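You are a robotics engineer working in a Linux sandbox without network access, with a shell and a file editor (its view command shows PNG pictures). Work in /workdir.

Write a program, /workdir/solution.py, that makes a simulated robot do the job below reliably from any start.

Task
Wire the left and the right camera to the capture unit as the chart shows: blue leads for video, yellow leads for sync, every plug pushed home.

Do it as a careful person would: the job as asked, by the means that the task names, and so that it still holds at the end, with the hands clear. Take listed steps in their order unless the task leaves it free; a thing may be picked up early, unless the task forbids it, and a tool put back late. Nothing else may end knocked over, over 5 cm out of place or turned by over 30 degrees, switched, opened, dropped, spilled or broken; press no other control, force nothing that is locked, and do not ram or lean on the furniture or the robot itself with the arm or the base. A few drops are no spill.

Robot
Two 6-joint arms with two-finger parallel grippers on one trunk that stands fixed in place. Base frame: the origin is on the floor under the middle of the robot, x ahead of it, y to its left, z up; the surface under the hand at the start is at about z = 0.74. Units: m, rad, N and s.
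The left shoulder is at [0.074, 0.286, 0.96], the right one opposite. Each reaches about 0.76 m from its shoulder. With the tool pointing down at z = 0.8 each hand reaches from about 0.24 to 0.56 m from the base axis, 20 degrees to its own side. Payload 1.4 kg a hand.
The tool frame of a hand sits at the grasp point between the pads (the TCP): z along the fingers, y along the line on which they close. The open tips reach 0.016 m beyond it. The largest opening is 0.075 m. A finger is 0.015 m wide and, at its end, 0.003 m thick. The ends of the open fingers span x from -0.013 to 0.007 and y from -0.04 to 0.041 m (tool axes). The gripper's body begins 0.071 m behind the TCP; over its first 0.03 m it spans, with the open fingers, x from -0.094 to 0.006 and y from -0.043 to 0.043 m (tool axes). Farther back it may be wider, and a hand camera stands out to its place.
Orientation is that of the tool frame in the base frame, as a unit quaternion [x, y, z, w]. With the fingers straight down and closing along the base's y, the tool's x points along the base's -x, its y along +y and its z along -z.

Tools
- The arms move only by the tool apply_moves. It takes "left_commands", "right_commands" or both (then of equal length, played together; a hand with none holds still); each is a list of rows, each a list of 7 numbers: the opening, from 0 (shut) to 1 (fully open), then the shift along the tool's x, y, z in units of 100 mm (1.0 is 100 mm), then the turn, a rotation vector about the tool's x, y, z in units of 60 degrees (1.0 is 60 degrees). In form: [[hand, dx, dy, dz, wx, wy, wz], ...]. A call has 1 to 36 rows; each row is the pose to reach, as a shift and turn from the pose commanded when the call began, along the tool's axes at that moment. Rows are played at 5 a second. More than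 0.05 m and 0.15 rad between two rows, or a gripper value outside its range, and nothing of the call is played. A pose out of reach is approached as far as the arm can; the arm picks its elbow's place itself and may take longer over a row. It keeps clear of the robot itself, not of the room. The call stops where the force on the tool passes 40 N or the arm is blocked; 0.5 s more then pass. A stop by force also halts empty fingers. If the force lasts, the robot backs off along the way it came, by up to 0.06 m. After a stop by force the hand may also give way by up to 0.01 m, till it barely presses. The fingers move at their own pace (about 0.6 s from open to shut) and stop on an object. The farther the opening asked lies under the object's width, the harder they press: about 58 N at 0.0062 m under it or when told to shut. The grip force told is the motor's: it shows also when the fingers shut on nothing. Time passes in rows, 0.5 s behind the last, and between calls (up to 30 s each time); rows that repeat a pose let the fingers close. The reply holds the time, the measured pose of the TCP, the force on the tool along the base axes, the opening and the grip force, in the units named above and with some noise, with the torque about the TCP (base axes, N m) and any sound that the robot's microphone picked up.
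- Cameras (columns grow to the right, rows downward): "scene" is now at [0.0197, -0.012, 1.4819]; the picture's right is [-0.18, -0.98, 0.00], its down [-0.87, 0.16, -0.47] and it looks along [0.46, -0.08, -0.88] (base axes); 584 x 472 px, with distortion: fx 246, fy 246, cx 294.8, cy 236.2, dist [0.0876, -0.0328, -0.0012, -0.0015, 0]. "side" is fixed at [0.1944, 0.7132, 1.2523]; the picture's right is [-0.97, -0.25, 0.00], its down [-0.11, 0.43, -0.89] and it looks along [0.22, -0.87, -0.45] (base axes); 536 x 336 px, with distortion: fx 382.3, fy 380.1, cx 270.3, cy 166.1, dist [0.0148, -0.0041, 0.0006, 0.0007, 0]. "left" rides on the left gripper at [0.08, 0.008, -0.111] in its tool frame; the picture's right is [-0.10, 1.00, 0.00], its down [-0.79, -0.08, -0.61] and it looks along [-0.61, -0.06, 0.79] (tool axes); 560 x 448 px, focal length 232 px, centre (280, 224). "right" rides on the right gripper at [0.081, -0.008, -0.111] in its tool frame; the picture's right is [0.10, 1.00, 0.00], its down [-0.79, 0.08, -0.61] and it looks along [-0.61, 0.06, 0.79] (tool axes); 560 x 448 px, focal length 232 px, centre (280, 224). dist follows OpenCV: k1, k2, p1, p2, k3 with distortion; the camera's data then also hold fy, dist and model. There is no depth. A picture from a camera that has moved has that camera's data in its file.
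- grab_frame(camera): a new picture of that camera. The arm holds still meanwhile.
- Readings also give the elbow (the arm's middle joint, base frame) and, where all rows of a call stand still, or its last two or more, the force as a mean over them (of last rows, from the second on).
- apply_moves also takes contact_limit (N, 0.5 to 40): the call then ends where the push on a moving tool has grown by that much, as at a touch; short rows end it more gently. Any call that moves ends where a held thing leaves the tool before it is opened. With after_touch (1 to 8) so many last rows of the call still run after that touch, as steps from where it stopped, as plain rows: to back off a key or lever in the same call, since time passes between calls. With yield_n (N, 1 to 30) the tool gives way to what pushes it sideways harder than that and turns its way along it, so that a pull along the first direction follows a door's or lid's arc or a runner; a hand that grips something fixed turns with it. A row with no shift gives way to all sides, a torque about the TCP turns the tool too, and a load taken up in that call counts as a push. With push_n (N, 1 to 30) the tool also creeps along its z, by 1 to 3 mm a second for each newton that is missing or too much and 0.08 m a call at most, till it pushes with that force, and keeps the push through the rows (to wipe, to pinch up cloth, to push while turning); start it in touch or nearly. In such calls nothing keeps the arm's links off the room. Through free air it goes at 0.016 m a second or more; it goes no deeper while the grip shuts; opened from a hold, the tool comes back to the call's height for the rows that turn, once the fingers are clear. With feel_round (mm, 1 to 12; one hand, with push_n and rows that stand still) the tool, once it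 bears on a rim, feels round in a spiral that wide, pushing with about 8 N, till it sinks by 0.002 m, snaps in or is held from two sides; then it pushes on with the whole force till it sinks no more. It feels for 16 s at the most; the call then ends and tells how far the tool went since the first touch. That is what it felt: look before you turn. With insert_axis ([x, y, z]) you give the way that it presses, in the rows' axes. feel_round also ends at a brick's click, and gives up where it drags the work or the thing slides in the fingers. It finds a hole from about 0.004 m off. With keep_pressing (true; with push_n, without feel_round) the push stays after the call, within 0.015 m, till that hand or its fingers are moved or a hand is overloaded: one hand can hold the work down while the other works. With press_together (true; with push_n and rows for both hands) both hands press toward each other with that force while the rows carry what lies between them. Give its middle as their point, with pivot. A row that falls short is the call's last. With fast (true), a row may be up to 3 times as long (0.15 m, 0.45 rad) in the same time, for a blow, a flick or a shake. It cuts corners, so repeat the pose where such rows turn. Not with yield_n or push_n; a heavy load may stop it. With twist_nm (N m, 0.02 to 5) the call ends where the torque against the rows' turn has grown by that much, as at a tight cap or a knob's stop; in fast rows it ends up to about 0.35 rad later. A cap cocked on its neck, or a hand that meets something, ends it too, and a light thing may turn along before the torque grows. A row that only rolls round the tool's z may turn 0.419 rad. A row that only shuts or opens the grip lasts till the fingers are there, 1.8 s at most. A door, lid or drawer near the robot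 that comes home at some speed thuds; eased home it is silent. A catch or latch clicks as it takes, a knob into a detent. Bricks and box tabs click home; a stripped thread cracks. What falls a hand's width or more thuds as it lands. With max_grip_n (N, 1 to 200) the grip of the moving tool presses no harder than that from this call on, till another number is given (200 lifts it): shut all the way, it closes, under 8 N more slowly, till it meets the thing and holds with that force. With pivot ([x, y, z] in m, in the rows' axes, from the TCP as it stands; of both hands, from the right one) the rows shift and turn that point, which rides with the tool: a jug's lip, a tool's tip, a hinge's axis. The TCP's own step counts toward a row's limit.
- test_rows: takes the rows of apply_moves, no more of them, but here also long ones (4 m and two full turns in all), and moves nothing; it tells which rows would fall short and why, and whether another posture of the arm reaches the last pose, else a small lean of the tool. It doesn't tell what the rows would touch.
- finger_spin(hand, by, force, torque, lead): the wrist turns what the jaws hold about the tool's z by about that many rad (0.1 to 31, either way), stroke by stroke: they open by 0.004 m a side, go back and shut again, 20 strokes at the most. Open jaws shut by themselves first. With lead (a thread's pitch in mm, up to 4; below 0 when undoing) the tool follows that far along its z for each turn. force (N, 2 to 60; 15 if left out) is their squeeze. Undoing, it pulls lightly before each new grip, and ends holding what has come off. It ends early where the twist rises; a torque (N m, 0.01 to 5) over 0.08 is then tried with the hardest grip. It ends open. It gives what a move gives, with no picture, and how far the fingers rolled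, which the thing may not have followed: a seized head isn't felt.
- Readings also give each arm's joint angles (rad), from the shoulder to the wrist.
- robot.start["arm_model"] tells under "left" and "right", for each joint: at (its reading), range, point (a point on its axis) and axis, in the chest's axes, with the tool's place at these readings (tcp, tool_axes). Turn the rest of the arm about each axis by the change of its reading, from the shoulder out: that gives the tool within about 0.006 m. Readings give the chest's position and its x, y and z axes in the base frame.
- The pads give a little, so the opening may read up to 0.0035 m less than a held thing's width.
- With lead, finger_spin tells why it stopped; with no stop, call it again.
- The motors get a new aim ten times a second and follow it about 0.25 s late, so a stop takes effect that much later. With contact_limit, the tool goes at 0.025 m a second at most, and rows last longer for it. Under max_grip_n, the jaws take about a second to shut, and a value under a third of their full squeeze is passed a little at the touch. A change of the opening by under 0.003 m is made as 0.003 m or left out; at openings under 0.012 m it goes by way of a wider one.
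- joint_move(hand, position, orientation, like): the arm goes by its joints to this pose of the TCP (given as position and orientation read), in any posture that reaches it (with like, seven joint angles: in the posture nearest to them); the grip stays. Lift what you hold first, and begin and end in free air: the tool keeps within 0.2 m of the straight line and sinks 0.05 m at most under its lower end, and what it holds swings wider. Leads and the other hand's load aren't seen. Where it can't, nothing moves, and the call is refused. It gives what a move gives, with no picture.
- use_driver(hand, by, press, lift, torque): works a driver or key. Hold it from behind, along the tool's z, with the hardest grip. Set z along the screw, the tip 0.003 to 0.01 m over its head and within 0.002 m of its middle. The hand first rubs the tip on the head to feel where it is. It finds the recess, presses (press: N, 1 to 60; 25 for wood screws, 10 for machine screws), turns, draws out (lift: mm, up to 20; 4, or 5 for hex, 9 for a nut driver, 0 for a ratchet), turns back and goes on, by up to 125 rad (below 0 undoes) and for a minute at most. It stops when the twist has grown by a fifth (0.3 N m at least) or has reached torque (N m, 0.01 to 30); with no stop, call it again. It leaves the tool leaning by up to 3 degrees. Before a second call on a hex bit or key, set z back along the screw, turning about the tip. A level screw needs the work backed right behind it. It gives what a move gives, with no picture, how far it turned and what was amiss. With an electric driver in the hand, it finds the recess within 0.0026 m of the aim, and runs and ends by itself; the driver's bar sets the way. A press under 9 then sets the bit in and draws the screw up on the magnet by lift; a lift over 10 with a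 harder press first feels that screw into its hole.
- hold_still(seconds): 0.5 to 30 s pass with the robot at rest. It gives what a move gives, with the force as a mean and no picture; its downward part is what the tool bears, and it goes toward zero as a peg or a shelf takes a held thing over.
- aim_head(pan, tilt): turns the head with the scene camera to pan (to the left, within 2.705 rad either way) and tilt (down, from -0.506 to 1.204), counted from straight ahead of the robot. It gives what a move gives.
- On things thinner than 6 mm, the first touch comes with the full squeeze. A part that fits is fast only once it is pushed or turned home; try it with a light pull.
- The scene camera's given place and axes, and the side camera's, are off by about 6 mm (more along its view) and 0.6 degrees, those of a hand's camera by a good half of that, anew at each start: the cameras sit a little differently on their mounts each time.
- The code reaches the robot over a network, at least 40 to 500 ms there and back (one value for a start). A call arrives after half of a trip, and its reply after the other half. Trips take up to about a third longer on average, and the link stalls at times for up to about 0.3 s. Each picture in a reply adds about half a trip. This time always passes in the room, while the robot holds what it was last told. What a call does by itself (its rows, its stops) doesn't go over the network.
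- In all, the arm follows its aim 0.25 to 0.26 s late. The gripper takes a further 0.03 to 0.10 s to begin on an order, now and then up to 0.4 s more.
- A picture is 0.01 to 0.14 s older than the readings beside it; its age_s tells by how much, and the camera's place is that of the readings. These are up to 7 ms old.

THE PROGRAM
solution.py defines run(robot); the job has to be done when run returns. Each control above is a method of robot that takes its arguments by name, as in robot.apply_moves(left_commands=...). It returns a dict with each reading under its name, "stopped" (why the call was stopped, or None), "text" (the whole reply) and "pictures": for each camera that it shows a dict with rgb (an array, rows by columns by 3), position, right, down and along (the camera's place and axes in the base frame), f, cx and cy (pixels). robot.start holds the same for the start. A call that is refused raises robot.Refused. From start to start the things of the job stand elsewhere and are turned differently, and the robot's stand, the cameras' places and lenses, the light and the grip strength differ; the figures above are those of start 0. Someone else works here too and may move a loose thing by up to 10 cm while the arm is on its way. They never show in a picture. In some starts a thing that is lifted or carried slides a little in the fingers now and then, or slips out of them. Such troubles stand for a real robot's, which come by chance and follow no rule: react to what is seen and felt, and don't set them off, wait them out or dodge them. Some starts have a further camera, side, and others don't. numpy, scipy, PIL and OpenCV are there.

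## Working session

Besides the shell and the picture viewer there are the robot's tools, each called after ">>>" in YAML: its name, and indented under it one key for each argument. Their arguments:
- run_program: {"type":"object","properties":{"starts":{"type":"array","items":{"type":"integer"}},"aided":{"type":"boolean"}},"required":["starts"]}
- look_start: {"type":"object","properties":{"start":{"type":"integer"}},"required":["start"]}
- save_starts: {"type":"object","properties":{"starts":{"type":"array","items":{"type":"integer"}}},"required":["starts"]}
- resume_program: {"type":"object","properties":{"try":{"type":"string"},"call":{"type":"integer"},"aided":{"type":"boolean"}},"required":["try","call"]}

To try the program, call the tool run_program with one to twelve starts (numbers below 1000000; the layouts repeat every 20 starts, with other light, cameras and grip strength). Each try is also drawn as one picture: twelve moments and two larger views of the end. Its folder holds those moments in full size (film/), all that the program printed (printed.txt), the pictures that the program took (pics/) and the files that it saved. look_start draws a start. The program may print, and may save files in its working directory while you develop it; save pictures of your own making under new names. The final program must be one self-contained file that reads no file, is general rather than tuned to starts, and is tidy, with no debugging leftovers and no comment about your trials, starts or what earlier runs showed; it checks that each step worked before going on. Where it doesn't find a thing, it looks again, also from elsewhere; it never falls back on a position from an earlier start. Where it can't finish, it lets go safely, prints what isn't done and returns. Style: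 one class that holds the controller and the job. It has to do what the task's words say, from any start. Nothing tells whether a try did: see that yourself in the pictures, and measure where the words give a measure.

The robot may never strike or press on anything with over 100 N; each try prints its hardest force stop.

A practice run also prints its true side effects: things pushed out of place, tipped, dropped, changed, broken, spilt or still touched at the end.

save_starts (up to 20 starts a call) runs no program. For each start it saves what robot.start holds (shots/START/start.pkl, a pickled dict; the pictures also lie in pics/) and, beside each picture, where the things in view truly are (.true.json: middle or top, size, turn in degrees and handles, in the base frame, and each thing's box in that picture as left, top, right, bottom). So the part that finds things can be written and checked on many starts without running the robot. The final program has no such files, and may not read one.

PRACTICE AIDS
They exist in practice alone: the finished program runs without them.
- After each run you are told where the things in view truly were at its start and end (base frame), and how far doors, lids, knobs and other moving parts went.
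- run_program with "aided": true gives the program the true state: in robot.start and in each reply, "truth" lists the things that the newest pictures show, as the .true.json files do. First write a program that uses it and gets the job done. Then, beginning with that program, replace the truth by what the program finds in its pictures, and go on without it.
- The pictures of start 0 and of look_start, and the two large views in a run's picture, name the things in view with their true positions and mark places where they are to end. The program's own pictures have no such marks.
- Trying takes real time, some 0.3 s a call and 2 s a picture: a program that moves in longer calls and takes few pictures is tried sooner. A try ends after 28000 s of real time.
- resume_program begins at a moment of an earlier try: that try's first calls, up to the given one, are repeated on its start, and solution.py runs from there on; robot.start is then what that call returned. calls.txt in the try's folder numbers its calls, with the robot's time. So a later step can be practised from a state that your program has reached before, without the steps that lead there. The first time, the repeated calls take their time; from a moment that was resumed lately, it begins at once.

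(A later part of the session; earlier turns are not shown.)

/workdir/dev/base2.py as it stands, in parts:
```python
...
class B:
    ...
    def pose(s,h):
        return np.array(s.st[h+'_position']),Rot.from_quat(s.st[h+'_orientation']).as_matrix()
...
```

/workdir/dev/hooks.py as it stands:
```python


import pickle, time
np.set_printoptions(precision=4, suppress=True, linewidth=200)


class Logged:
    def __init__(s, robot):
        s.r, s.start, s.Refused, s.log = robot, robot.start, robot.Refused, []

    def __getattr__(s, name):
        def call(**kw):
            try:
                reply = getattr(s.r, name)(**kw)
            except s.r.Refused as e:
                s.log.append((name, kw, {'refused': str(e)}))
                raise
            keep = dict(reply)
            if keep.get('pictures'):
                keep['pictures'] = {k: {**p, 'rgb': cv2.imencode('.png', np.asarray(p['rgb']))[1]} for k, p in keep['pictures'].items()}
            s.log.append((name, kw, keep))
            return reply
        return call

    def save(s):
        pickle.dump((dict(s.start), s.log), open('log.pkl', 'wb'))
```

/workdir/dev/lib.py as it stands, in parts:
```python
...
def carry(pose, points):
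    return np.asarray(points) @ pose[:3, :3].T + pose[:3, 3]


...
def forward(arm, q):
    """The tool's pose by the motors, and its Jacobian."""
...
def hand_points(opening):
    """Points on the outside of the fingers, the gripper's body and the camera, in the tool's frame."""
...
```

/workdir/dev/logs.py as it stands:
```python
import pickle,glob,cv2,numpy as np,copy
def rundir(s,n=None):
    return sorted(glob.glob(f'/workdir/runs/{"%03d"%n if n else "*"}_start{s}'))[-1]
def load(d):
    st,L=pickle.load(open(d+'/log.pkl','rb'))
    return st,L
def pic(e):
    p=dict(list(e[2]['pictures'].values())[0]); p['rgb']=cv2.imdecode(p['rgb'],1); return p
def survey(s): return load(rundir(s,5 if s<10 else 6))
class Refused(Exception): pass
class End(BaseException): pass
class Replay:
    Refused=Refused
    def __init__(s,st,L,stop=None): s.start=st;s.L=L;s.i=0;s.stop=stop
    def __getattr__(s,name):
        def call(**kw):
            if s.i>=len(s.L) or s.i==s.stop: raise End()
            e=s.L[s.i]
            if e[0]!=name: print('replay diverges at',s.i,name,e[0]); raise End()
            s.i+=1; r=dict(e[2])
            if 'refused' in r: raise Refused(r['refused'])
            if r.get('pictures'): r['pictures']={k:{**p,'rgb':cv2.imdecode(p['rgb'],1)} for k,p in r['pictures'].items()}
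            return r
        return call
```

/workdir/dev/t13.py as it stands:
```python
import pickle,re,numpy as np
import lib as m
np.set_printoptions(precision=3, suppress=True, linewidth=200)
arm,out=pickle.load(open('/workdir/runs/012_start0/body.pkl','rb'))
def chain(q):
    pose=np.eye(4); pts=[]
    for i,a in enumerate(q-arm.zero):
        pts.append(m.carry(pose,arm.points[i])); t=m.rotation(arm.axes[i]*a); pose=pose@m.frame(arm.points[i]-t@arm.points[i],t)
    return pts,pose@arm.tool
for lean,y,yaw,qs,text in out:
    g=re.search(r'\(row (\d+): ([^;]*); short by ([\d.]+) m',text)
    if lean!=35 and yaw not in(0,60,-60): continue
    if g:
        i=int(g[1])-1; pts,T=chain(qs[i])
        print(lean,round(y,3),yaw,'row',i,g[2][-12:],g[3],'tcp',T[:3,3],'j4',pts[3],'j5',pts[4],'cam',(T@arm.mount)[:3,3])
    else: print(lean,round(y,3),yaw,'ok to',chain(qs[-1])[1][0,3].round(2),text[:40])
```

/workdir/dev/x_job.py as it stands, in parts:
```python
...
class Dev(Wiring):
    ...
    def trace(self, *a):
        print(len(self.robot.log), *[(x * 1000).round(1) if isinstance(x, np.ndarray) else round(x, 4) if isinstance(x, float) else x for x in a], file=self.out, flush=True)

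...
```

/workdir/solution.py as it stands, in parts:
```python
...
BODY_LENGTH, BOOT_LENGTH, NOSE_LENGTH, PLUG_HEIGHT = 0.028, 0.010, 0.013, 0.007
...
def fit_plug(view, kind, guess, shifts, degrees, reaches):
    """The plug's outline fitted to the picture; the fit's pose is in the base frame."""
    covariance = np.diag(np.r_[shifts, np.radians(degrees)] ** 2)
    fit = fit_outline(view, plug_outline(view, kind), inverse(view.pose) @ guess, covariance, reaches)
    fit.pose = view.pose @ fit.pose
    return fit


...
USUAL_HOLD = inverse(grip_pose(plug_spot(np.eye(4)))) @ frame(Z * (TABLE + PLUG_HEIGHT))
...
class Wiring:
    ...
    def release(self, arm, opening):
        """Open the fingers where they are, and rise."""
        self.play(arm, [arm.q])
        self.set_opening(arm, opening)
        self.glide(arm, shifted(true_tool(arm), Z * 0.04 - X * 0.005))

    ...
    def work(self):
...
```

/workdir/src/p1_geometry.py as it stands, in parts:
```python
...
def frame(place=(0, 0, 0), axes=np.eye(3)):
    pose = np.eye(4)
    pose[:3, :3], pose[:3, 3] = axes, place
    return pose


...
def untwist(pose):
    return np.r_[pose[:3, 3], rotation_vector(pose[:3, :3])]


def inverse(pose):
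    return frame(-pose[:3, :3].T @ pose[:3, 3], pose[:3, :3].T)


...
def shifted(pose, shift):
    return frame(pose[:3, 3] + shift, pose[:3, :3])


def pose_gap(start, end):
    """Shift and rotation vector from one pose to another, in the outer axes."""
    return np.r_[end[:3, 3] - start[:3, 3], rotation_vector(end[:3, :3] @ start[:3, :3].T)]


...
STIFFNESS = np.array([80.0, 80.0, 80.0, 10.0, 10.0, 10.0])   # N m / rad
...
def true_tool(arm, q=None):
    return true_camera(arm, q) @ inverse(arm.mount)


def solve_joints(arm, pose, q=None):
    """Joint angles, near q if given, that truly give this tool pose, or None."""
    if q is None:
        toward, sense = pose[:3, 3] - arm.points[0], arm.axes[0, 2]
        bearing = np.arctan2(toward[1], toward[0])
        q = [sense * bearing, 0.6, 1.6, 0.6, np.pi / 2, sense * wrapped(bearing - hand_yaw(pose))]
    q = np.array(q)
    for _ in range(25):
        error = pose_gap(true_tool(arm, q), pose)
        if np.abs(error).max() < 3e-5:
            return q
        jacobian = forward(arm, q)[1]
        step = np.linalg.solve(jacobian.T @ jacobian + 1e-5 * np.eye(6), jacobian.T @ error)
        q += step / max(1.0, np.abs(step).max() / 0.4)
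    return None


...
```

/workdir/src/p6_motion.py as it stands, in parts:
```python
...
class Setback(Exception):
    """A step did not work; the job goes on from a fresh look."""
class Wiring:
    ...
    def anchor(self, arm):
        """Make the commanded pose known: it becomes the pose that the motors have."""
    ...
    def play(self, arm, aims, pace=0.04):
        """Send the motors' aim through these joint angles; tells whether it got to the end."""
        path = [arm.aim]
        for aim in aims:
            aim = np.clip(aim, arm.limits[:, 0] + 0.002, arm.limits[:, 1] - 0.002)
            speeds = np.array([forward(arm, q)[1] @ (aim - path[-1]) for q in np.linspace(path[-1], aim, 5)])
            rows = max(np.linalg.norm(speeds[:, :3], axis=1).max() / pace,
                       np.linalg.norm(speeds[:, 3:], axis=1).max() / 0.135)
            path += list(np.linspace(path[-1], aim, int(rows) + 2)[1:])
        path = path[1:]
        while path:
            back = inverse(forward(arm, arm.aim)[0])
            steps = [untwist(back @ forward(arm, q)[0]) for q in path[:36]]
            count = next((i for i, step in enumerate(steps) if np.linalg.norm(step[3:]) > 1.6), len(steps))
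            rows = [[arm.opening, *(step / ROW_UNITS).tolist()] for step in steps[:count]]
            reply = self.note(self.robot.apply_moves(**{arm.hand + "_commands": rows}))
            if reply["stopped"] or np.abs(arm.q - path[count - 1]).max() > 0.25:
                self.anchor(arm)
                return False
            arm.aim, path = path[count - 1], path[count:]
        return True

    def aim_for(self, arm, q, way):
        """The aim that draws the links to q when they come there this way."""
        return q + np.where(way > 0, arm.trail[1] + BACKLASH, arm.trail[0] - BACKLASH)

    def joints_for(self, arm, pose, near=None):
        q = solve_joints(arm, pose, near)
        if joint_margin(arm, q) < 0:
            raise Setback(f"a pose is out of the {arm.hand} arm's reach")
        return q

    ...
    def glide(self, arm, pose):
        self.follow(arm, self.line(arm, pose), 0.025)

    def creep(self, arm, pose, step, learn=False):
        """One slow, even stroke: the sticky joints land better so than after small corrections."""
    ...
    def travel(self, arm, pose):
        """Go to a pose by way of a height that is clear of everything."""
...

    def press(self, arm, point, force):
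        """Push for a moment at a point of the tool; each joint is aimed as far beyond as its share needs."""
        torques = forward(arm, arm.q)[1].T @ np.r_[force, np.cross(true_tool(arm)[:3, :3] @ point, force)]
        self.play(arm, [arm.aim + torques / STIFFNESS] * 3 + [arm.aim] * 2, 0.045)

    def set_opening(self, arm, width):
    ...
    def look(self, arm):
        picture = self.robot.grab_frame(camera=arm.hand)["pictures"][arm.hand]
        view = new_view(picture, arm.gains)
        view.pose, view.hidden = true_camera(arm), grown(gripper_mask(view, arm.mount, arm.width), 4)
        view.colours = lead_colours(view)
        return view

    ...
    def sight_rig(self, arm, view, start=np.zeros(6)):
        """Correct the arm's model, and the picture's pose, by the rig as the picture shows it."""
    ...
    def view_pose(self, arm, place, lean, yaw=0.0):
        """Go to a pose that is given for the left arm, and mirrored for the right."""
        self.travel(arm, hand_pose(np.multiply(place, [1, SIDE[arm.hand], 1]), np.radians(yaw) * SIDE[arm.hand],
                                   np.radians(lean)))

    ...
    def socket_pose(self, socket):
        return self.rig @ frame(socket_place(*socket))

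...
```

```bash
cd /workdir/dev; cat >> t13.py <<'EOF'
print('=====')
import collections
D=collections.defaultdict(list)
for lean,y,yaw,qs,text in out:
    g=re.search(r'\(row (\d+): ([^;]*); short by ([\d.]+) m',text)
    if g and float(g[3])<0.012 and abs(y)<0.31:
        T=m.forward(arm,qs[int(g[1])-1])[0]
        D[lean,yaw].append([m.carry(T,m.hand_points(o))[:,0].min()+float(g[3]) for o in (0.075,0.03)])
for k,v in sorted(D.items()): print(k,np.min(v,0),np.max(v,0))
EOF
python t13.py | sed -n '/=====/,$p'
```

```text
=====
(10, -150) [0.175 0.175] [0.175 0.175]
(10, -120) [0.181 0.181] [0.182 0.182]
(10, -90) [0.166 0.184] [0.167 0.185]
(10, -60) [0.141 0.141] [0.143 0.143]
(10, -30) [0.15 0.15] [0.151 0.151]
(10, 0) [0.164 0.164] [0.166 0.166]
(10, 30) [0.156 0.156] [0.156 0.156]
(10, 60) [0.155 0.155] [0.155 0.155]
(10, 90) [0.166 0.184] [0.166 0.184]
(35, -150) [0.181 0.181] [0.181 0.181]
(35, -120) [0.183 0.185] [0.183 0.185]
(35, -90) [0.166 0.184] [0.167 0.185]
(35, -60) [0.138 0.138] [0.139 0.139]
(35, -30) [0.147 0.147] [0.147 0.147]
(35, 0) [0.162 0.162] [0.163 0.163]
(35, 30) [0.156 0.156] [0.157 0.157]
(35, 60) [0.156 0.156] [0.156 0.156]
(35, 90) [0.166 0.184] [0.166 0.184]
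```

```bash
cd /workdir/dev; python - <<'EOF'
from logs import *
for s in range(20):
    st,L=survey(s)
    P={}
    for e in [(0,0,st)]+L:
        for t in e[2].get('truth') or []:
            if 'plug' in t['name']: P[tuple(t['centre'])]=t['name'][0]
    P=sorted(P.items())
    print(s,' '.join(f'{k}({c[0]*1000:.0f},{c[1]*1000:.0f})' for c,k in P))
EOF
```

```text
0 v(222,-288) v(263,208) v(316,-278) v(333,219) s(367,223) s(401,-371) s(411,151) s(423,-295)
1 v(233,348) v(249,-149) s(294,334) s(302,-188) s(361,-256) s(394,263) v(435,358) v(450,-139)
2 v(229,-212) v(234,285) v(342,387) v(344,-109) s(350,281) s(405,-52) s(422,469) s(499,-210)
3 v(220,-343) v(229,154) s(234,-423) s(318,88) v(330,-262) s(383,254) s(414,-267) v(432,223)
4 v(247,112) s(252,-400) s(308,120) s(327,-260) v(329,-374) v(331,364) v(353,-133) s(406,256)
5 v(285,-111) v(304,386) s(388,414) v(409,-219) s(440,-57) v(479,266) s(510,-92) s(511,447)
6 s(265,-303) s(311,217) v(343,296) v(354,-345) s(408,217) v(426,-187) s(429,-298) v(456,141)
7 v(271,173) s(315,-295) s(349,220) v(384,-303) v(392,280) v(398,-217) s(491,-320) s(503,202)
8 v(276,-85) v(304,411) s(313,-247) s(351,274) v(376,180) v(394,-317) s(483,-207) s(492,314)
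9 v(258,-165) s(288,195) v(327,92) v(332,323) s(345,-322) s(381,-305) s(416,214) v(458,-387)
10 s(309,-184) s(356,336) v(373,-243) s(414,-205) v(423,251) v(460,-294) v(510,201) s(518,306)
11 v(223,70) v(244,-426) s(357,222) v(362,-421) s(369,-292) s(418,228) s(438,-293) v(477,59)
12 v(239,-304) v(246,193) s(328,345) s(336,-176) s(359,-311) s(429,206) v(439,-180) v(488,314)
13 v(216,-301) v(259,194) s(297,270) s(317,-251) s(352,324) v(360,154) v(456,-333) s(460,-187)
14 v(283,306) v(325,-190) v(390,-156) s(441,336) s(464,-173) s(475,148) v(490,332) s(547,-369)
15 v(301,-230) s(323,255) s(334,-265) s(334,-233) v(372,-470) v(380,261) s(484,250) v(486,14)
16 v(271,-304) v(312,191) s(375,103) s(391,-419) v(405,280) v(409,-217) s(463,-188) s(479,334)
17 v(261,154) v(271,-343) s(389,183) v(400,-361) s(447,215) s(461,-288) s(506,-325) v(525,114)
18 s(267,278) v(295,-190) v(344,288) s(353,-234) s(419,-220) s(422,302) v(461,334) v(495,-162)
19 v(213,-180) v(249,316) s(345,381) v(386,-280) s(391,462) s(414,-136) v(431,213) s(490,-45)
```

```bash
cd /workdir; python - <<'EOF'
import re
def sub(path, old, new):
    s=open(path).read()
    assert s.count(old)==1, (path, old, s.count(old))
    open(path,'w').write(s.replace(old,new))

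# --- pose bookkeeping
sub('src/p6_motion.py','''            if reply["stopped"] or np.abs(arm.q - path[count - 1]).max() > 0.25:
                self.anchor(arm)
                return False
''','''            if reply["stopped"] or "out of reach" in reply["text"] or np.abs(arm.q - path[count - 1]).max() > 0.25:
                for each in self.arms.values():     # a stop resets the commands of both arms
                    self.anchor(each)
                return False
''')
sub('src/p1_geometry.py','''def solve_joints(''','''def true_jacobian(arm):
    q = arm.q - arm.slack
    return np.column_stack([pose_gap(true_tool(arm, q), true_tool(arm, q + 1e-5 * unit)) / 1e-5 for unit in np.eye(6)])


def solve_joints(''')
sub('src/p6_motion.py','''    def press(self, arm, point, force):
        """Push for a moment at a point of the tool; each joint is aimed as far beyond as its share needs."""
        torques = forward(arm, arm.q)[1].T @ np.r_[force, np.cross(true_tool(arm)[:3, :3] @ point, force)]
        self.play(arm, [arm.aim + torques / STIFFNESS] * 3 + [arm.aim] * 2, 0.045)
''','''    def press(self, arm, goal, point, force):
        """Push for a moment toward a pose; each joint is aimed as far beyond it as its share of the force needs."""
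        jacobian, tool = true_jacobian(arm), true_tool(arm)
        q = self.joints_for(arm, goal, arm.q)
        aim = self.aim_for(arm, q, np.linalg.solve(jacobian, np.r_[force, 0, 0, 0]))
        torques = jacobian.T @ np.r_[force, np.cross(point - tool[:3, 3], force)]
        self.play(arm, [aim + torques / STIFFNESS] * 3 + [aim] * 2, 0.045)
''')
EOF
cat > dev/x_lever.py <<'EOF'


class Lever(Dev):
    def sight(self, arm, kind, held, shifts, degrees, mouth=None):
        view = self.look(arm)
        if not self.sight_rig(arm, view):
            raise Setback("the sockets are not in sight")
        view.hidden[:] = 0
        guess = true_tool(arm) @ held
        if mouth is not None:
            sight = (guess[:3, 3] - view.pose[:3, 3])
            dx = carry(inverse(mouth) @ guess, X * NOSE_LENGTH)[0]
            guess = shifted(guess, -sight * dx / (sight @ mouth[:3, 0]))
            self.trace('face', np.array([dx]))
        fit = fit_plug(view, kind, guess, shifts, degrees, [5, 3, 2, 2])
        self.trace('held', fit.hits, fit.share, fit.step, untwist(inverse(true_tool(arm) @ USUAL_HOLD) @ fit.pose))
        return inverse(true_tool(arm)) @ fit.pose

    def insert(self, arm, socket, held):
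        kind, mouth = socket[2], self.socket_pose(socket)
        inward = mouth[:3, 0]

        def hand_at(depth, aside=(0, 0)):
            return mouth @ frame([depth - NOSE_LENGTH, *aside]) @ inverse(held)

        def tip():
            return untwist(inverse(mouth) @ true_tool(arm) @ held @ frame(X * NOSE_LENGTH))

        self.travel(arm, hand_at(-0.04, (0, 0.01)))
        order = [0.012, 0.0, 0.006, -0.006, 0.018]
        for n, dz in enumerate(order):
            held = self.sight(arm, kind, held, [0.001, 0.0005, 0.0015], [1, 4, 1])
            for depth in (0.008, 0.016):
                self.creep(arm, hand_at(depth, (0, 0.010)), 0.004)
                self.trace('feel', depth, tip(), arm.force / 1000)
                if tip()[0] < depth - 0.004:
                    break
            held = self.sight(arm, kind, held, [0.0002, 0.0005, 0.0015], [1, 4, 1], mouth)
            for attempt in range(3):
                self.glide(arm, hand_at(-0.03))
                self.creep(arm, hand_at(-0.012), 0.004, learn=True)
                held = self.sight(arm, kind, held, [0.0002, 0.0005, 0.0015], [1, 4, 1])
                before = tip()
                self.creep(arm, hand_at(0.004), 0.002)
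                landed = tip()
                self.snapped = False
                self.press(arm, hand_at(0.008), mouth[:3, 3] + Z * dz, 8 * inward)
                self.trace('stroke', before[:3], landed, tip(), arm.force / 1000)
                if tip()[0] > 0.0015:
                    break
            for force in (12, 16, 20, 24, 29, 35):
                if not self.snapped:
                    self.press(arm, hand_at(0.013), mouth[:3, 3] + Z * dz, force * inward)
                    self.trace('push', 'dz', dz, force, tip(), self.snapped)
            if n == len(order) - 1:
                break
            for force in (8, 14, 20, 26, 32):
                if tip()[0] > 0.003:
                    self.press(arm, hand_at(0.003), mouth[:3, 3] + Z * 0.006, -force * inward)
                    self.trace('pull', force, tip())
            self.glide(arm, hand_at(-0.04, (0, 0.01)))
        self.done = getattr(self, 'done', 0) + 1
        if self.snapped:
            self.seated.add(socket)
        self.release(arm, 0.027)
        self.view_pose(arm, (0.30, 0.24, 0.99), 0)
        if self.done == 2:
            raise KeyboardInterrupt


def run(robot):
    robot = Logged(robot)
    w = Lever(robot); w.out = open('trace.txt', 'w'); w.states = []
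    try:
        w.work()
    except KeyboardInterrupt:
        pass
    finally:
        robot.save(); w.out.close(); pickle.dump(w.states, open('states.pkl', 'wb'))
EOF
cat src/p[1-8]_*.py dev/hooks.py dev/x_job.py dev/x_lever.py > solution.py; python -c "import solution"
```

```text
(no output)
```

>>> run_program:
  starts: [0,1,5,8]
  aided: true

```text
start 0: the program ran to its end; ended at 903 s after 384 calls; force stops 1, the hardest at 40 N; side effects: none; picture: runs/013_start0/film.png
truly, at the start (base frame, m): video lead middle [0.243, -0.04, 0.743]; video plug middle [0.263, 0.208, 0.747], turned -5.0 degrees; video plug middle [0.222, -0.288, 0.747], turned 175.0 degrees; sync lead middle [0.395, -0.036, 0.743]; sync plug middle [0.367, 0.223, 0.747], turned 4.0 degrees; sync plug middle [0.423, -0.295, 0.747], turned -175.0 degrees; video lead middle [0.325, -0.03, 0.743]; video plug middle [0.333, 0.219, 0.747], turned -2.0 degrees; video plug middle [0.316, -0.278, 0.747], turned 178.0 degrees; sync lead middle [0.401, -0.11, 0.746]; sync plug middle [0.411, 0.151, 0.747], turned 177.0 degrees; sync plug middle [0.401, -0.371, 0.747], turned 1.0 degrees
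truly, at the end (base frame, m): video lead middle [0.236, -0.04, 0.743]; video plug middle [0.249, 0.208, 0.747], turned -6.0 degrees; video plug middle [0.222, -0.288, 0.747], turned 175.0 degrees; sync lead middle [0.308, 0.127, 0.757]; sync plug middle [0.473, 0.112, 0.8], turned -90.0 degrees; sync plug middle [0.276, -0.053, 0.747], turned -176.0 degrees; video lead middle [0.325, -0.026, 0.743]; video plug middle [0.343, 0.222, 0.747], turned -7.0 degrees; video plug middle [0.316, -0.275, 0.747], turned 178.0 degrees; sync lead middle [0.312, 0.037, 0.747]; sync plug middle [0.45, 0.214, 0.747], turned 112.0 degrees; sync plug middle [0.332, -0.201, 0.747], turned 19.0 degrees
Setback: the left arm was stopped
Setback: the left arm was stopped
Setback: the left arm was stopped
Setback: the left arm was stopped
Setback: the left arm was stopped
Setback: the left arm was stopped
Setback: the left arm was stopped
Not done: no plug is home in the left camera's video socket
Not done: no plug is home in the left camera's video socket on the unit
Not done: no plug is home in the right camera's video socket
Not done: no plug is home in the right camera's video socket on the unit
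Not done: no plug is home in the left camera's sync socket on the unit
Not done: no plug is home in the right camera's sync socket
Not done: no plug is home in the right camera's sync socket on the unit

start 1: the program ran to its end; ended at 416 s after 203 calls; force stops 0; side effects: none; picture: runs/013_start1/film.png
truly, at the start (base frame, m): video lead middle [0.241, 0.099, 0.743]; video plug middle [0.233, 0.348, 0.747], turned 2.0 degrees; video plug middle [0.249, -0.149, 0.747], turned -178.0 degrees; sync lead middle [0.298, 0.073, 0.743]; sync plug middle [0.294, 0.334, 0.747], turned 1.0 degrees; sync plug middle [0.302, -0.188, 0.747], turned -179.0 degrees; video lead middle [0.444, 0.109, 0.743]; video plug middle [0.435, 0.358, 0.747], turned 3.0 degrees; video plug middle [0.45, -0.139, 0.747], turned -178.0 degrees; sync lead middle [0.392, 0.003, 0.743]; sync plug middle [0.394, 0.263, 0.747], turned 8.0 degrees; sync plug middle [0.361, -0.256, 0.747], turned 173.0 degrees
truly, at the end (base frame, m): video lead middle [0.241, 0.099, 0.743]; video plug middle [0.233, 0.348, 0.747], turned 2.0 degrees; video plug middle [0.249, -0.149, 0.747], turned -178.0 degrees; sync lead middle [0.298, 0.073, 0.743]; sync plug middle [0.294, 0.334, 0.747], turned 1.0 degrees; sync plug middle [0.302, -0.188, 0.747], turned -179.0 degrees; video lead middle [0.35, 0.214, 0.769]; video plug middle [0.472, 0.298, 0.8], turned -90.0 degrees; video plug middle [0.472, 0.118, 0.795], turned -92.0 degrees; sync lead middle [0.391, 0.003, 0.743]; sync plug middle [0.394, 0.263, 0.747], turned 7.0 degrees; sync plug middle [0.361, -0.256, 0.747], turned 173.0 degrees

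start 5: the program ran to its end; ended at 478 s after 228 calls; force stops 0; side effects: none; picture: runs/013_start5/film.png
truly, at the start (base frame, m): video lead middle [0.294, 0.138, 0.743]; video plug middle [0.304, 0.386, 0.747], turned -2.0 degrees; video plug middle [0.285, -0.111, 0.747], turned 178.0 degrees; sync lead middle [0.453, 0.162, 0.744]; sync plug middle [0.388, 0.414, 0.747], turned 12.0 degrees; sync plug middle [0.51, -0.092, 0.747], turned -169.0 degrees; video lead middle [0.418, 0.029, 0.744]; video plug middle [0.479, 0.266, 0.748], turned -25.0 degrees; video plug middle [0.409, -0.219, 0.747], turned -178.0 degrees; sync lead middle [0.494, 0.194, 0.743]; sync plug middle [0.511, 0.447, 0.747], turned 13.0 degrees; sync plug middle [0.44, -0.057, 0.747], turned 175.0 degrees
truly, at the end (base frame, m): video lead middle [0.294, 0.138, 0.743]; video plug middle [0.304, 0.386, 0.747], turned -2.0 degrees; video plug middle [0.285, -0.111, 0.747], turned 178.0 degrees; sync lead middle [0.38, 0.175, 0.747]; sync plug middle [0.383, 0.431, 0.747], turned 167.0 degrees; sync plug middle [0.421, -0.079, 0.747], turned 3.0 degrees; video lead middle [0.338, 0.053, 0.744]; video plug middle [0.418, 0.265, 0.748], turned -45.0 degrees; video plug middle [0.397, -0.176, 0.747], turned -152.0 degrees; sync lead middle [0.407, 0.187, 0.768]; sync plug middle [0.523, 0.312, 0.8], turned -90.0 degrees; sync plug middle [0.523, 0.064, 0.795], turned -90.0 degrees

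start 8: the program ran to its end; ended at 496 s after 225 calls; force stops 0; side effects: none; picture: runs/013_start8/film.png
truly, at the start (base frame, m): video lead middle [0.29, 0.163, 0.743]; video plug middle [0.304, 0.411, 0.747], turned -3.0 degrees; video plug middle [0.276, -0.085, 0.747], turned 177.0 degrees; sync lead middle [0.333, 0.014, 0.743]; sync plug middle [0.351, 0.274, 0.747], turned -4.0 degrees; sync plug middle [0.313, -0.247, 0.747], turned 176.0 degrees; video lead middle [0.386, -0.068, 0.743]; video plug middle [0.376, 0.18, 0.747], turned 2.0 degrees; video plug middle [0.394, -0.317, 0.747], turned -178.0 degrees; sync lead middle [0.488, 0.053, 0.743]; sync plug middle [0.492, 0.314, 0.747], turned -1.0 degrees; sync plug middle [0.483, -0.207, 0.747], turned 179.0 degrees
truly, at the end (base frame, m): video lead middle [0.29, 0.163, 0.743]; video plug middle [0.304, 0.411, 0.747], turned -3.0 degrees; video plug middle [0.268, -0.084, 0.747], turned 171.0 degrees; sync lead middle [0.312, 0.011, 0.743]; sync plug middle [0.351, 0.269, 0.747], turned -6.0 degrees; sync plug middle [0.311, -0.245, 0.747], turned -164.0 degrees; video lead middle [0.386, -0.068, 0.743]; video plug middle [0.376, 0.18, 0.747], turned 2.0 degrees; video plug middle [0.394, -0.317, 0.747], turned -178.0 degrees; sync lead middle [0.394, -0.132, 0.767]; sync plug middle [0.523, -0.038, 0.795], turned -90.0 degrees; sync plug middle [0.523, -0.218, 0.8], turned -90.0 degrees
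```

```bash
cd /workdir; for s in 1 5; do echo == $s; grep -v ' held ' runs/013_start$s/trace.txt | grep -v ' pull ' | cut -c1-170; done
```

```text
== 1
26 SURVEY 0 0 c6 by2156 pp | 0 c16 by2156 pp | 1 c17 by162 pp | 1 c18 by162 pp
26 PLUG IN ('camera', 'left', 0) left -10 0.0336 [404.5 375.9 747. ] 96.0
30 hover 57 0.8636 [ -2.1  -1.4  -1.5  -0.4  -9.8 -32.7]
31 touch 0.003 [-3.1  0.8  0.1  1.4  5.8 10.6] [-0.5  0.1  6.8]
32 down 47 0.8868 [ 2.6 -0.1 -1.1 20.4 13.7  7.9] [ 1.1  2.7 -0.1]
33 shut 0.0151
36 feel 0.008 [ 1.2 -1.5  3.5 -5.2 17.2 -2.2] [-4.1 -1.4  1.1]
37 face [0.5]
42 stroke [-12.7   0.6  -2.6] [ 1.1 -0.8 -2.2 -1.6 10.4 -5. ] [ 4.4 -1.1 -0.3 -4.   8.6 -5.8] [-4.9 -1.6  1.6]
43 push dz 0.012 12 [  8.8  -0.6  -0.6 -10.9  10.6  -6.8] False
44 push dz 0.012 16 [  9.3  -0.7  -0.4 -11.2  12.3  -7.3] False
45 push dz 0.012 20 [ 13.   -0.9  -0.2 -11.4   0.8  -8.5] True
49 feel 0.008 [ 0.7  0.4  5.9 -3.7 24.6  0.9] [-5.  -0.2  0.7]
50 face [0.4]
55 stroke [-13.4  -0.4   0. ] [ 0.7  0.6 -2.4  1.9 11.5 -3.2] [ 0.9  1.1 -2.7 -0.4 23.6 -2. ] [-6.7  0.   5. ]
60 stroke [-12.7   1.9  -2.8] [ 1.9 -0.4 -0.5 -0.6  6.9  5.9] [ 7.5 -0.1 -0.5 -6.9  1.6 -2.3] [-4.1 -1.   2.6]
61 push dz 0.0 12 [ 9.  -0.1 -0.7 -6.9  8.3 -2.3] False
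62 push dz 0.0 16 [ 9.  -0.3 -0.6 -7.3 10.8 -3. ] False
63 push dz 0.0 20 [13.2 -0.2 -0.9 -6.9 -1.4 -3.6] True
68 feel 0.008 [ 0.9  1.3  5.9  1.6 19.4  2.2] [-4.1  1.3  0.6]
69 face [0.6]
74 stroke [-12.2  -1.5  -1.1] [ 2.4 -1.2 -0.9  1.   7.4 -5.6] [ 7.1 -1.2 -0.1 -0.7  2.8 -5.7] [-2.9 -0.5 -0.4]
75 push dz 0.006 12 [ 8.6 -1.1  0.  -2.6  9.7 -5.5] False
76 push dz 0.006 16 [ 9.5 -1.2 -0.9 -3.2 14.6 -5.8] False
77 push dz 0.006 20 [13.2 -0.9 -0.2 -4.1  6.6 -7.1] True
81 feel 0.008 [ 1.1  0.9  5.4 -0.1 21.9  2.5] [-5.2  0.5  0.4]
82 face [0.8]
87 stroke [-11.5   1.4  -0.4] [ 2.3 -0.3 -0.9 -0.7  4.7  4.9] [ 7.1 -1.  -0.2 -3.3  6.8  2.8] [-3.7  0.   1. ]
88 push dz -0.006 12 [ 8.9 -0.8 -0.4 -3.1 20.4  0.9] False
89 push dz -0.006 16 [13.2 -0.7 -0.5  0.7  6.9 -4.7] True
94 feel 0.008 [ 2.3 -1.3  7.4 -5.1 17.6 -0.1] [-4.2 -0.5  0.5]
95 face [1.6]
100 stroke [-12.2   0.4   0.7] [ 2.2 -0.8  0.2 -1.9  4.   2.8] [ 7.6 -0.3  0.7 -1.3  0.2 -2.8] [-3.6 -1.1  0.2]
101 push dz 0.018 12 [ 8.3 -0.6 -0.1 -4.9 10.3 -3.9] False
102 push dz 0.018 16 [ 8.9 -0.6  0.1 -4.9  9.6 -3.9] False
103 push dz 0.018 20 [13.6 -0.6  0.3 -2.5  3.9 -7.5] True
115 SURVEY 1 0 c7 by1911 pp | 0 c21 by1911 pS | 1 c22 by166 pp | 1 c17 by166 pp
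115 PLUG IN ('unit', 'left', 0) right 20 0.036 [441.  -96.1 747. ] -60.0
118 hover 68 1.0 [ -0.9  -5.   -3.2  -4.9  48.2 -53.8]
119 touch 0.003 [ 0.7 -1.7  0.9 -4.5 -4.8 -4.6] [-4.8 -4.6  3.7]
120 down 60 0.9375 [  4.1   2.6  -3.2 -26.4   9.9  19.8] [4.5 0.8 0.3]
122 touch 0.003 [-0.8 -0.5 -2.1 -1.4  1.9 -5.6] [-0.7 -0.3  1.4]
123 touch 0.006 [-0.4 -0.2 -2.6 -0.7  0.7 -4.2] [-0.1 -0.3  5.3]
124 down 62 0.9688 [ 4.   1.  -0.9 14.2 -7.1  1.7] [-1.8 -0.5 -0.1]
125 shut 0.0151
128 feel 0.008 [-1.9  2.5  9.8 -5.4 18.8 15.7] [-7.4 -7.6  0.1]
129 face [-0.2]
134 stroke [-13.    1.3   4.5] [ 2.   1.4  0.5 -1.7  2.4  6.3] [7.2 1.5 0.3 9.3 5.6 7.4] [-2.7 -3.3  2. ]
135 push dz 0.012 12 [ 8.8  1.5  0.4 -2.6 16.7  8.9] False
136 push dz 0.012 16 [ 9.   1.4  0.2 -3.  17.5 10.6] False
137 push dz 0.012 20 [13.2  1.5  0.4  2.5 10.  13.9] True
142 feel 0.008 [ 3.2 -0.2  9.2  0.4  9.9  5.7] [-5.1 -4.8  0.2]
143 face [2.8]
148 stroke [-11.7   0.1   0.4] [ 0.6  1.4 -0.3  4.8 -0.7  8.1] [6.9 2.4 0.1 1.8 0.3 3.3] [-5.9 -6.9  0.6]
149 push dz 0.0 12 [ 8.8  1.7  0.4 -9.  11.  10.9] False
150 push dz 0.0 16 [ 9.2  1.3 -0.4 -9.2 11.6 12.8] False
151 push dz 0.0 20 [12.8  1.  -1.2 -2.7  4.9 14.3] True
156 feel 0.008 [ 2.1  2.7  8.1 -0.9 13.7 14.2] [-7.9 -7.3  0.5]
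157 face [1.4]
162 stroke [-13.1   0.8   0.8] [ 0.9 -0.4 -1.6 -5.7  2.1  2.4] [ 1.  -0.5 -2.  -7.8 16.6 11.8] [-2.4 -2.4  1.3]
167 stroke [-12.   -0.7   0.1] [ 0.9 -0.5 -1.6 -5.2  7.8  3.5] [ 3.   0.4 -0.1 -3.1 16.3 10.4] [-7.2 -7.2 -0.7]
168 push dz 0.006 12 [ 9.3  0.8 -0.4 -3.  18.4 13.6] False
169 push dz 0.006 16 [ 9.2  0.1 -1.6 -3.2 19.2 16. ] False
170 push dz 0.006 20 [12.9  1.5 -0.4  0.9 14.2 15.7] True
175 feel 0.008 [ 3.4  1.1  6.5 -2.4 16.6  9.9] [-6.2 -4.8  0.4]
176 face [2.6]
181 stroke [-12.6  -0.7  -2. ] [ 2.1  1.6  0.  -2.2  2.4  6.3] [ 7.8  1.1  0.1  2.2 -0.6  4.7] [-4.  -4.5  0.5]
182 push dz -0.006 12 [ 9.2  0.9  0.1 -9.2  8.  12.3] False
183 push dz -0.006 16 [ 9.7  0.9  0.1 -9.6  8.  13. ] False
184 push dz -0.006 20 [13.5  0.9  0.2 -0.8  3.1 10.6] True
189 feel 0.008 [ 2.1  1.1  9.4 -2.4  9.8 11.7] [-7.7 -7.9  0.4]
190 face [1.3]
195 stroke [-11.    1.    1.2] [ 1.5  2.3 -0.6 -0.8  0.9  8.9] [ 7.6  1.8 -0.2  6.3  9.9  8. ] [-4.4 -5.1  1. ]
196 push dz 0.018 12 [ 9.2  1.8 -0.  -8.3 19.4 13.5] False
197 push dz 0.018 16 [ 9.2  1.3 -1.6 -9.5 20.7 15.6] False
198 push dz 0.018 20 [10.7  1.5 -2.  -5.6 15.8 17.4] False
199 push dz 0.018 24 [11.9  1.9 -2.3 -1.9  9.6 21.8] True
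== 5
26 SURVEY 0 0 c11 by895 pp | 0 c16 by895 pp | 1 c28 by22 pp | 1 c26 by22 pp
26 PLUG IN ('camera', 'left', 1) left -20 0.0332 [495.1 463.7 747. ] 102.0
29 hover 55 0.9821 [  1.1   2.   -2.    2.2  44.  -28.2]
30 touch 0.003 [ 0.6  0.5 -0.1  3.7 -5.1  4.7] [ 0.7 -0.6  1.9]
31 down 50 0.9615 [  3.3   0.3  -0.6  -2.4  12.4 -46.1] [ 0.1 -3.2 -0. ]
32 shut 0.0125
35 feel 0.008 [-1.3 -0.1  2.8 -3.4 29.   1. ] [-5.9  0.2  0.2]
36 face [-2.1]
41 stroke [-13.4   1.1  -1. ] [-1.2  1.4 -4.1 -0.4 20.6  1.3] [-1.2  1.2 -4.8  0.3 34.1  2.8] [-4.9  0.   1.5]
46 stroke [-15.3   0.9  -2.5] [ 0.   0.6 -0.  -0.6 10.9 -0.1] [ 6.6  0.1  0.3 -0.   8.4 -0.9] [-5.6  0.   2.8]
47 push dz 0.012 12 [ 8.4  0.3  0.3  1.7 15.5 -0.4] False
48 push dz 0.012 16 [ 8.4  0.4  0.4  2.7 17.9  0.1] False
49 push dz 0.012 20 [ 8.5  0.6  0.3  3.4 20.1  1.3] False
50 push dz 0.012 24 [12.6  0.7  0.1  3.8  7.   1.2] True
54 feel 0.008 [ 0.1  0.6  5.6  5.5 29.7 -3.2] [-6.7  1.   1.4]
55 face [-0.4]
60 stroke [-11.1   0.9   0.6] [ 1.   0.7 -0.  -1.6 10.2  2.5] [ 4.2  0.2  0.6 -0.5  6.1  1.4] [-6.5  0.7  2.9]
61 push dz 0.0 12 [ 8.6 -0.   0.3  2.2  9.6  1.2] False
62 push dz 0.0 16 [ 8.6 -0.1  0.2  3.5 18.3  1.3] False
63 push dz 0.0 20 [ 8.8 -0.1  0.1  3.5 19.6  1.3] False
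66 push dz 0.0 24 [ 8.6  0.3 -0.1  4.9 20.1  2.2] False
69 push dz 0.0 29 [ 9.  -0.  -0.2  6.9 16.   2. ] False
72 push dz 0.0 35 [ 11.4  -0.2   0.9   8.  -11.3   1.6] False
76 feel 0.008 [ 0.8  0.7  6.  -0.9 28.3 -1.5] [-6.9 -1.5  0.7]
77 face [0.2]
82 stroke [-11.1   0.9   0.5] [ 0.9  1.  -0.3  1.4 10.2 -0.2] [8.1 0.1 0.2 2.4 0.5 2.5] [-3.8  0.1  0.6]
83 push dz 0.006 12 [ 9.2 -0.1  0.1  2.  11.1  2.3] False
84 push dz 0.006 16 [ 9.4 -0.1 -0.1  1.9 14.9  2.3] False
85 push dz 0.006 20 [ 9.4  0.1  0.3  2.4 18.   2.7] False
88 push dz 0.006 24 [ 9.2  0.1  0.   2.4 18.3  2.7] False
91 push dz 0.006 29 [ 9.4  0.3 -0.2  4.5 15.3  3.3] False
94 push dz 0.006 35 [ 13.5  -0.    0.3   6.6 -14.2   2.8] True
98 feel 0.008 [ 0.8  2.   6.7  0.2 25.   0.5] [-5.6  0.1  1.4]
99 face [0.4]
104 stroke [-12.    1.2  -0.3] [ 0.8  0.6 -0.6  0.  11.   2.9] [5.  0.1 0.4 0.2 6.9 1.6] [-6.6  0.3  2.2]
105 push dz -0.006 12 [ 9.  -0.   0.1  0.1  8.9  1.1] False
106 push dz -0.006 16 [ 9.1 -0.6  0.1  0.5 10.7  0. ] False
107 push dz -0.006 20 [ 9.5 -0.3  0.2  1.6 10.4  0.9] False
110 push dz -0.006 24 [13.8 -0.3  0.3  4.4 -3.8  1. ] True
115 feel 0.008 [ 0.9  1.6  5.4 -1.1 31.6  0.1] [-6.6  1.   0.6]
116 face [0.6]
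121 stroke [-11.4   1.   -0.4] [ 1.7 -0.1 -0.1  0.7  5.9 -1.5] [ 7.4  0.1  0.4  1.1 -2.1 -0.8] [-4.9  0.4  1. ]
122 push dz 0.018 12 [ 8.9  0.1  0.2  0.8  8.5 -0.8] False
123 push dz 0.018 16 [ 9.3  0.1  0.2  0.6 14.5 -0.8] False
124 push dz 0.018 20 [ 9.2 -0.1  0.2  1.3 16.1  0.3] False
125 push dz 0.018 24 [ 9.7 -0.1  0.   2.3 15.2  0.5] False
128 push dz 0.018 29 [10.  -0.2  0.1  2.8 13.1  0.5] False
131 push dz 0.018 35 [13.7 -0.2  0.4  4.2 -6.1  0.4] True
143 SURVEY 1 0 c12 by929 pp | 0 c17 by929 pp | 1 c18 by21 pp | 1 c21 by21 Sp
143 PLUG IN ('unit', 'left', 1) left 10 0.0308 [422.3 -68.8 747. ] -114.0
147 hover 55 1.0 [ 0.4 -0.3 -0.9 -1.  53.9 60.4]
148 touch 0.003 [ 0.4 -0.4  0.9 -5.  -7.6 -8.6] [1.2 0.  1.7]
149 down 44 0.9362 [  3.7  -0.8  -1.3   3.3 -27.6  -3. ] [-0.2  1.5 -0. ]
150 shut 0.0125
154 feel 0.008 [ -2.3  -4.7   7.9  -3.9  24.  -13.6] [-7.7  2.8  0.5]
155 face [-3.3]
160 stroke [-11.7  -1.4   2. ] [ 1.9 -0.6  0.2 -0.8  3.4  3.9] [ 5.1  0.2  0.4 -1.2  8.7 -1.2] [-5.   2.1  2.6]
161 push dz 0.012 12 [ 9.7 -0.2  0.4  2.3 14.3 -3. ] False
162 push dz 0.012 16 [ 9.7 -0.1  0.3  3.6 18.4 -7.9] False
163 push dz 0.012 20 [13.9 -0.6 -0.1 -1.9  7.  -6.5] True
168 feel 0.008 [ 1.2 -1.5  6.8  8.1 21.7 -4.9] [-5.8  2.6  0.3]
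169 face [0.5]
174 stroke [-12.3   0.   -0.5] [ 1.5  0.5 -0.7  4.2  5.4  0.1] [ 8.2  0.2  0.  -0.2  2.7  2.1] [-4.9  3.   0.5]
175 push dz 0.0 12 [ 9.4  0.  -0.1  7.  11.3 -2.8] False
176 push dz 0.0 16 [ 9.9  0.1  0.   5.6 12.6 -4.2] False
177 push dz 0.0 20 [14.1  0.3 -0.3 -1.7  2.6 -0.8] True
182 feel 0.008 [ 1.1 -0.8  6.7  3.9 21.9 -8.4] [-7.1  2.2  0. ]
183 face [0.4]
188 stroke [-11.4  -0.    0.5] [ 2.1 -0.1  0.2  5.8 -0.5  0.6] [ 8.3 -0.1  0.3 -0.5 -0.  -2.1] [-6.1  2.   0.6]
189 push dz 0.006 12 [ 9.5 -0.1  0.   6.5 12.2 -4.9] False
190 push dz 0.006 16 [ 9.4  0.1 -0.1  4.8 15.5 -6.3] False
191 push dz 0.006 20 [ 9.4  0.  -0.1  6.4 15.3 -9.9] False
192 push dz 0.006 24 [  9.9   0.   -0.2   4.5  17.1 -10.6] False
195 push dz 0.006 29 [14.3  0.5  0.3 -2.5  2.6 -6. ] True
200 feel 0.008 [ 0.9  0.1  6.5  5.1 23.7 -7. ] [-7.3  2.7  1.2]
201 face [0.4]
206 stroke [-12.1   0.7  -0.1] [ 2.1  0.2 -0.1  1.5  4.8 -0.5] [ 8.1  0.4 -0.  -0.7  2.1 -3.2] [-5.7  2.1  1.1]
207 push dz -0.006 12 [ 9.4  0.6  0.1  4.3 11.  -9.4] False
208 push dz -0.006 16 [ 9.9  0.6  0.   3.4 11.6 -9.2] False
209 push dz -0.006 20 [13.9  0.5 -0.1 -2.6  0.9 -6.4] True
214 feel 0.008 [ 1.4  0.8  7.1  3.7 18.7 -3.3] [-6.7  2.8  1.3]
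215 face [0.6]
220 stroke [-10.8   0.6   0.3] [ 2.2  0.2  0.2 -2.5  0.5 -0.6] [ 7.6 -0.1  0.1 -2.9  0.9 -3.5] [-6.3  2.5  0.3]
221 push dz 0.018 12 [ 9.   0.1 -0.1  3.5 11.6 -9. ] False
222 push dz 0.018 16 [  9.5   0.   -0.1   3.   13.5 -10.1] False
223 push dz 0.018 20 [10.2  0.1 -0.   0.5 12.8 -9.4] False
224 push dz 0.018 24 [13.9 -0.1 -0.3 -6.   3.7 -7.5] True
```

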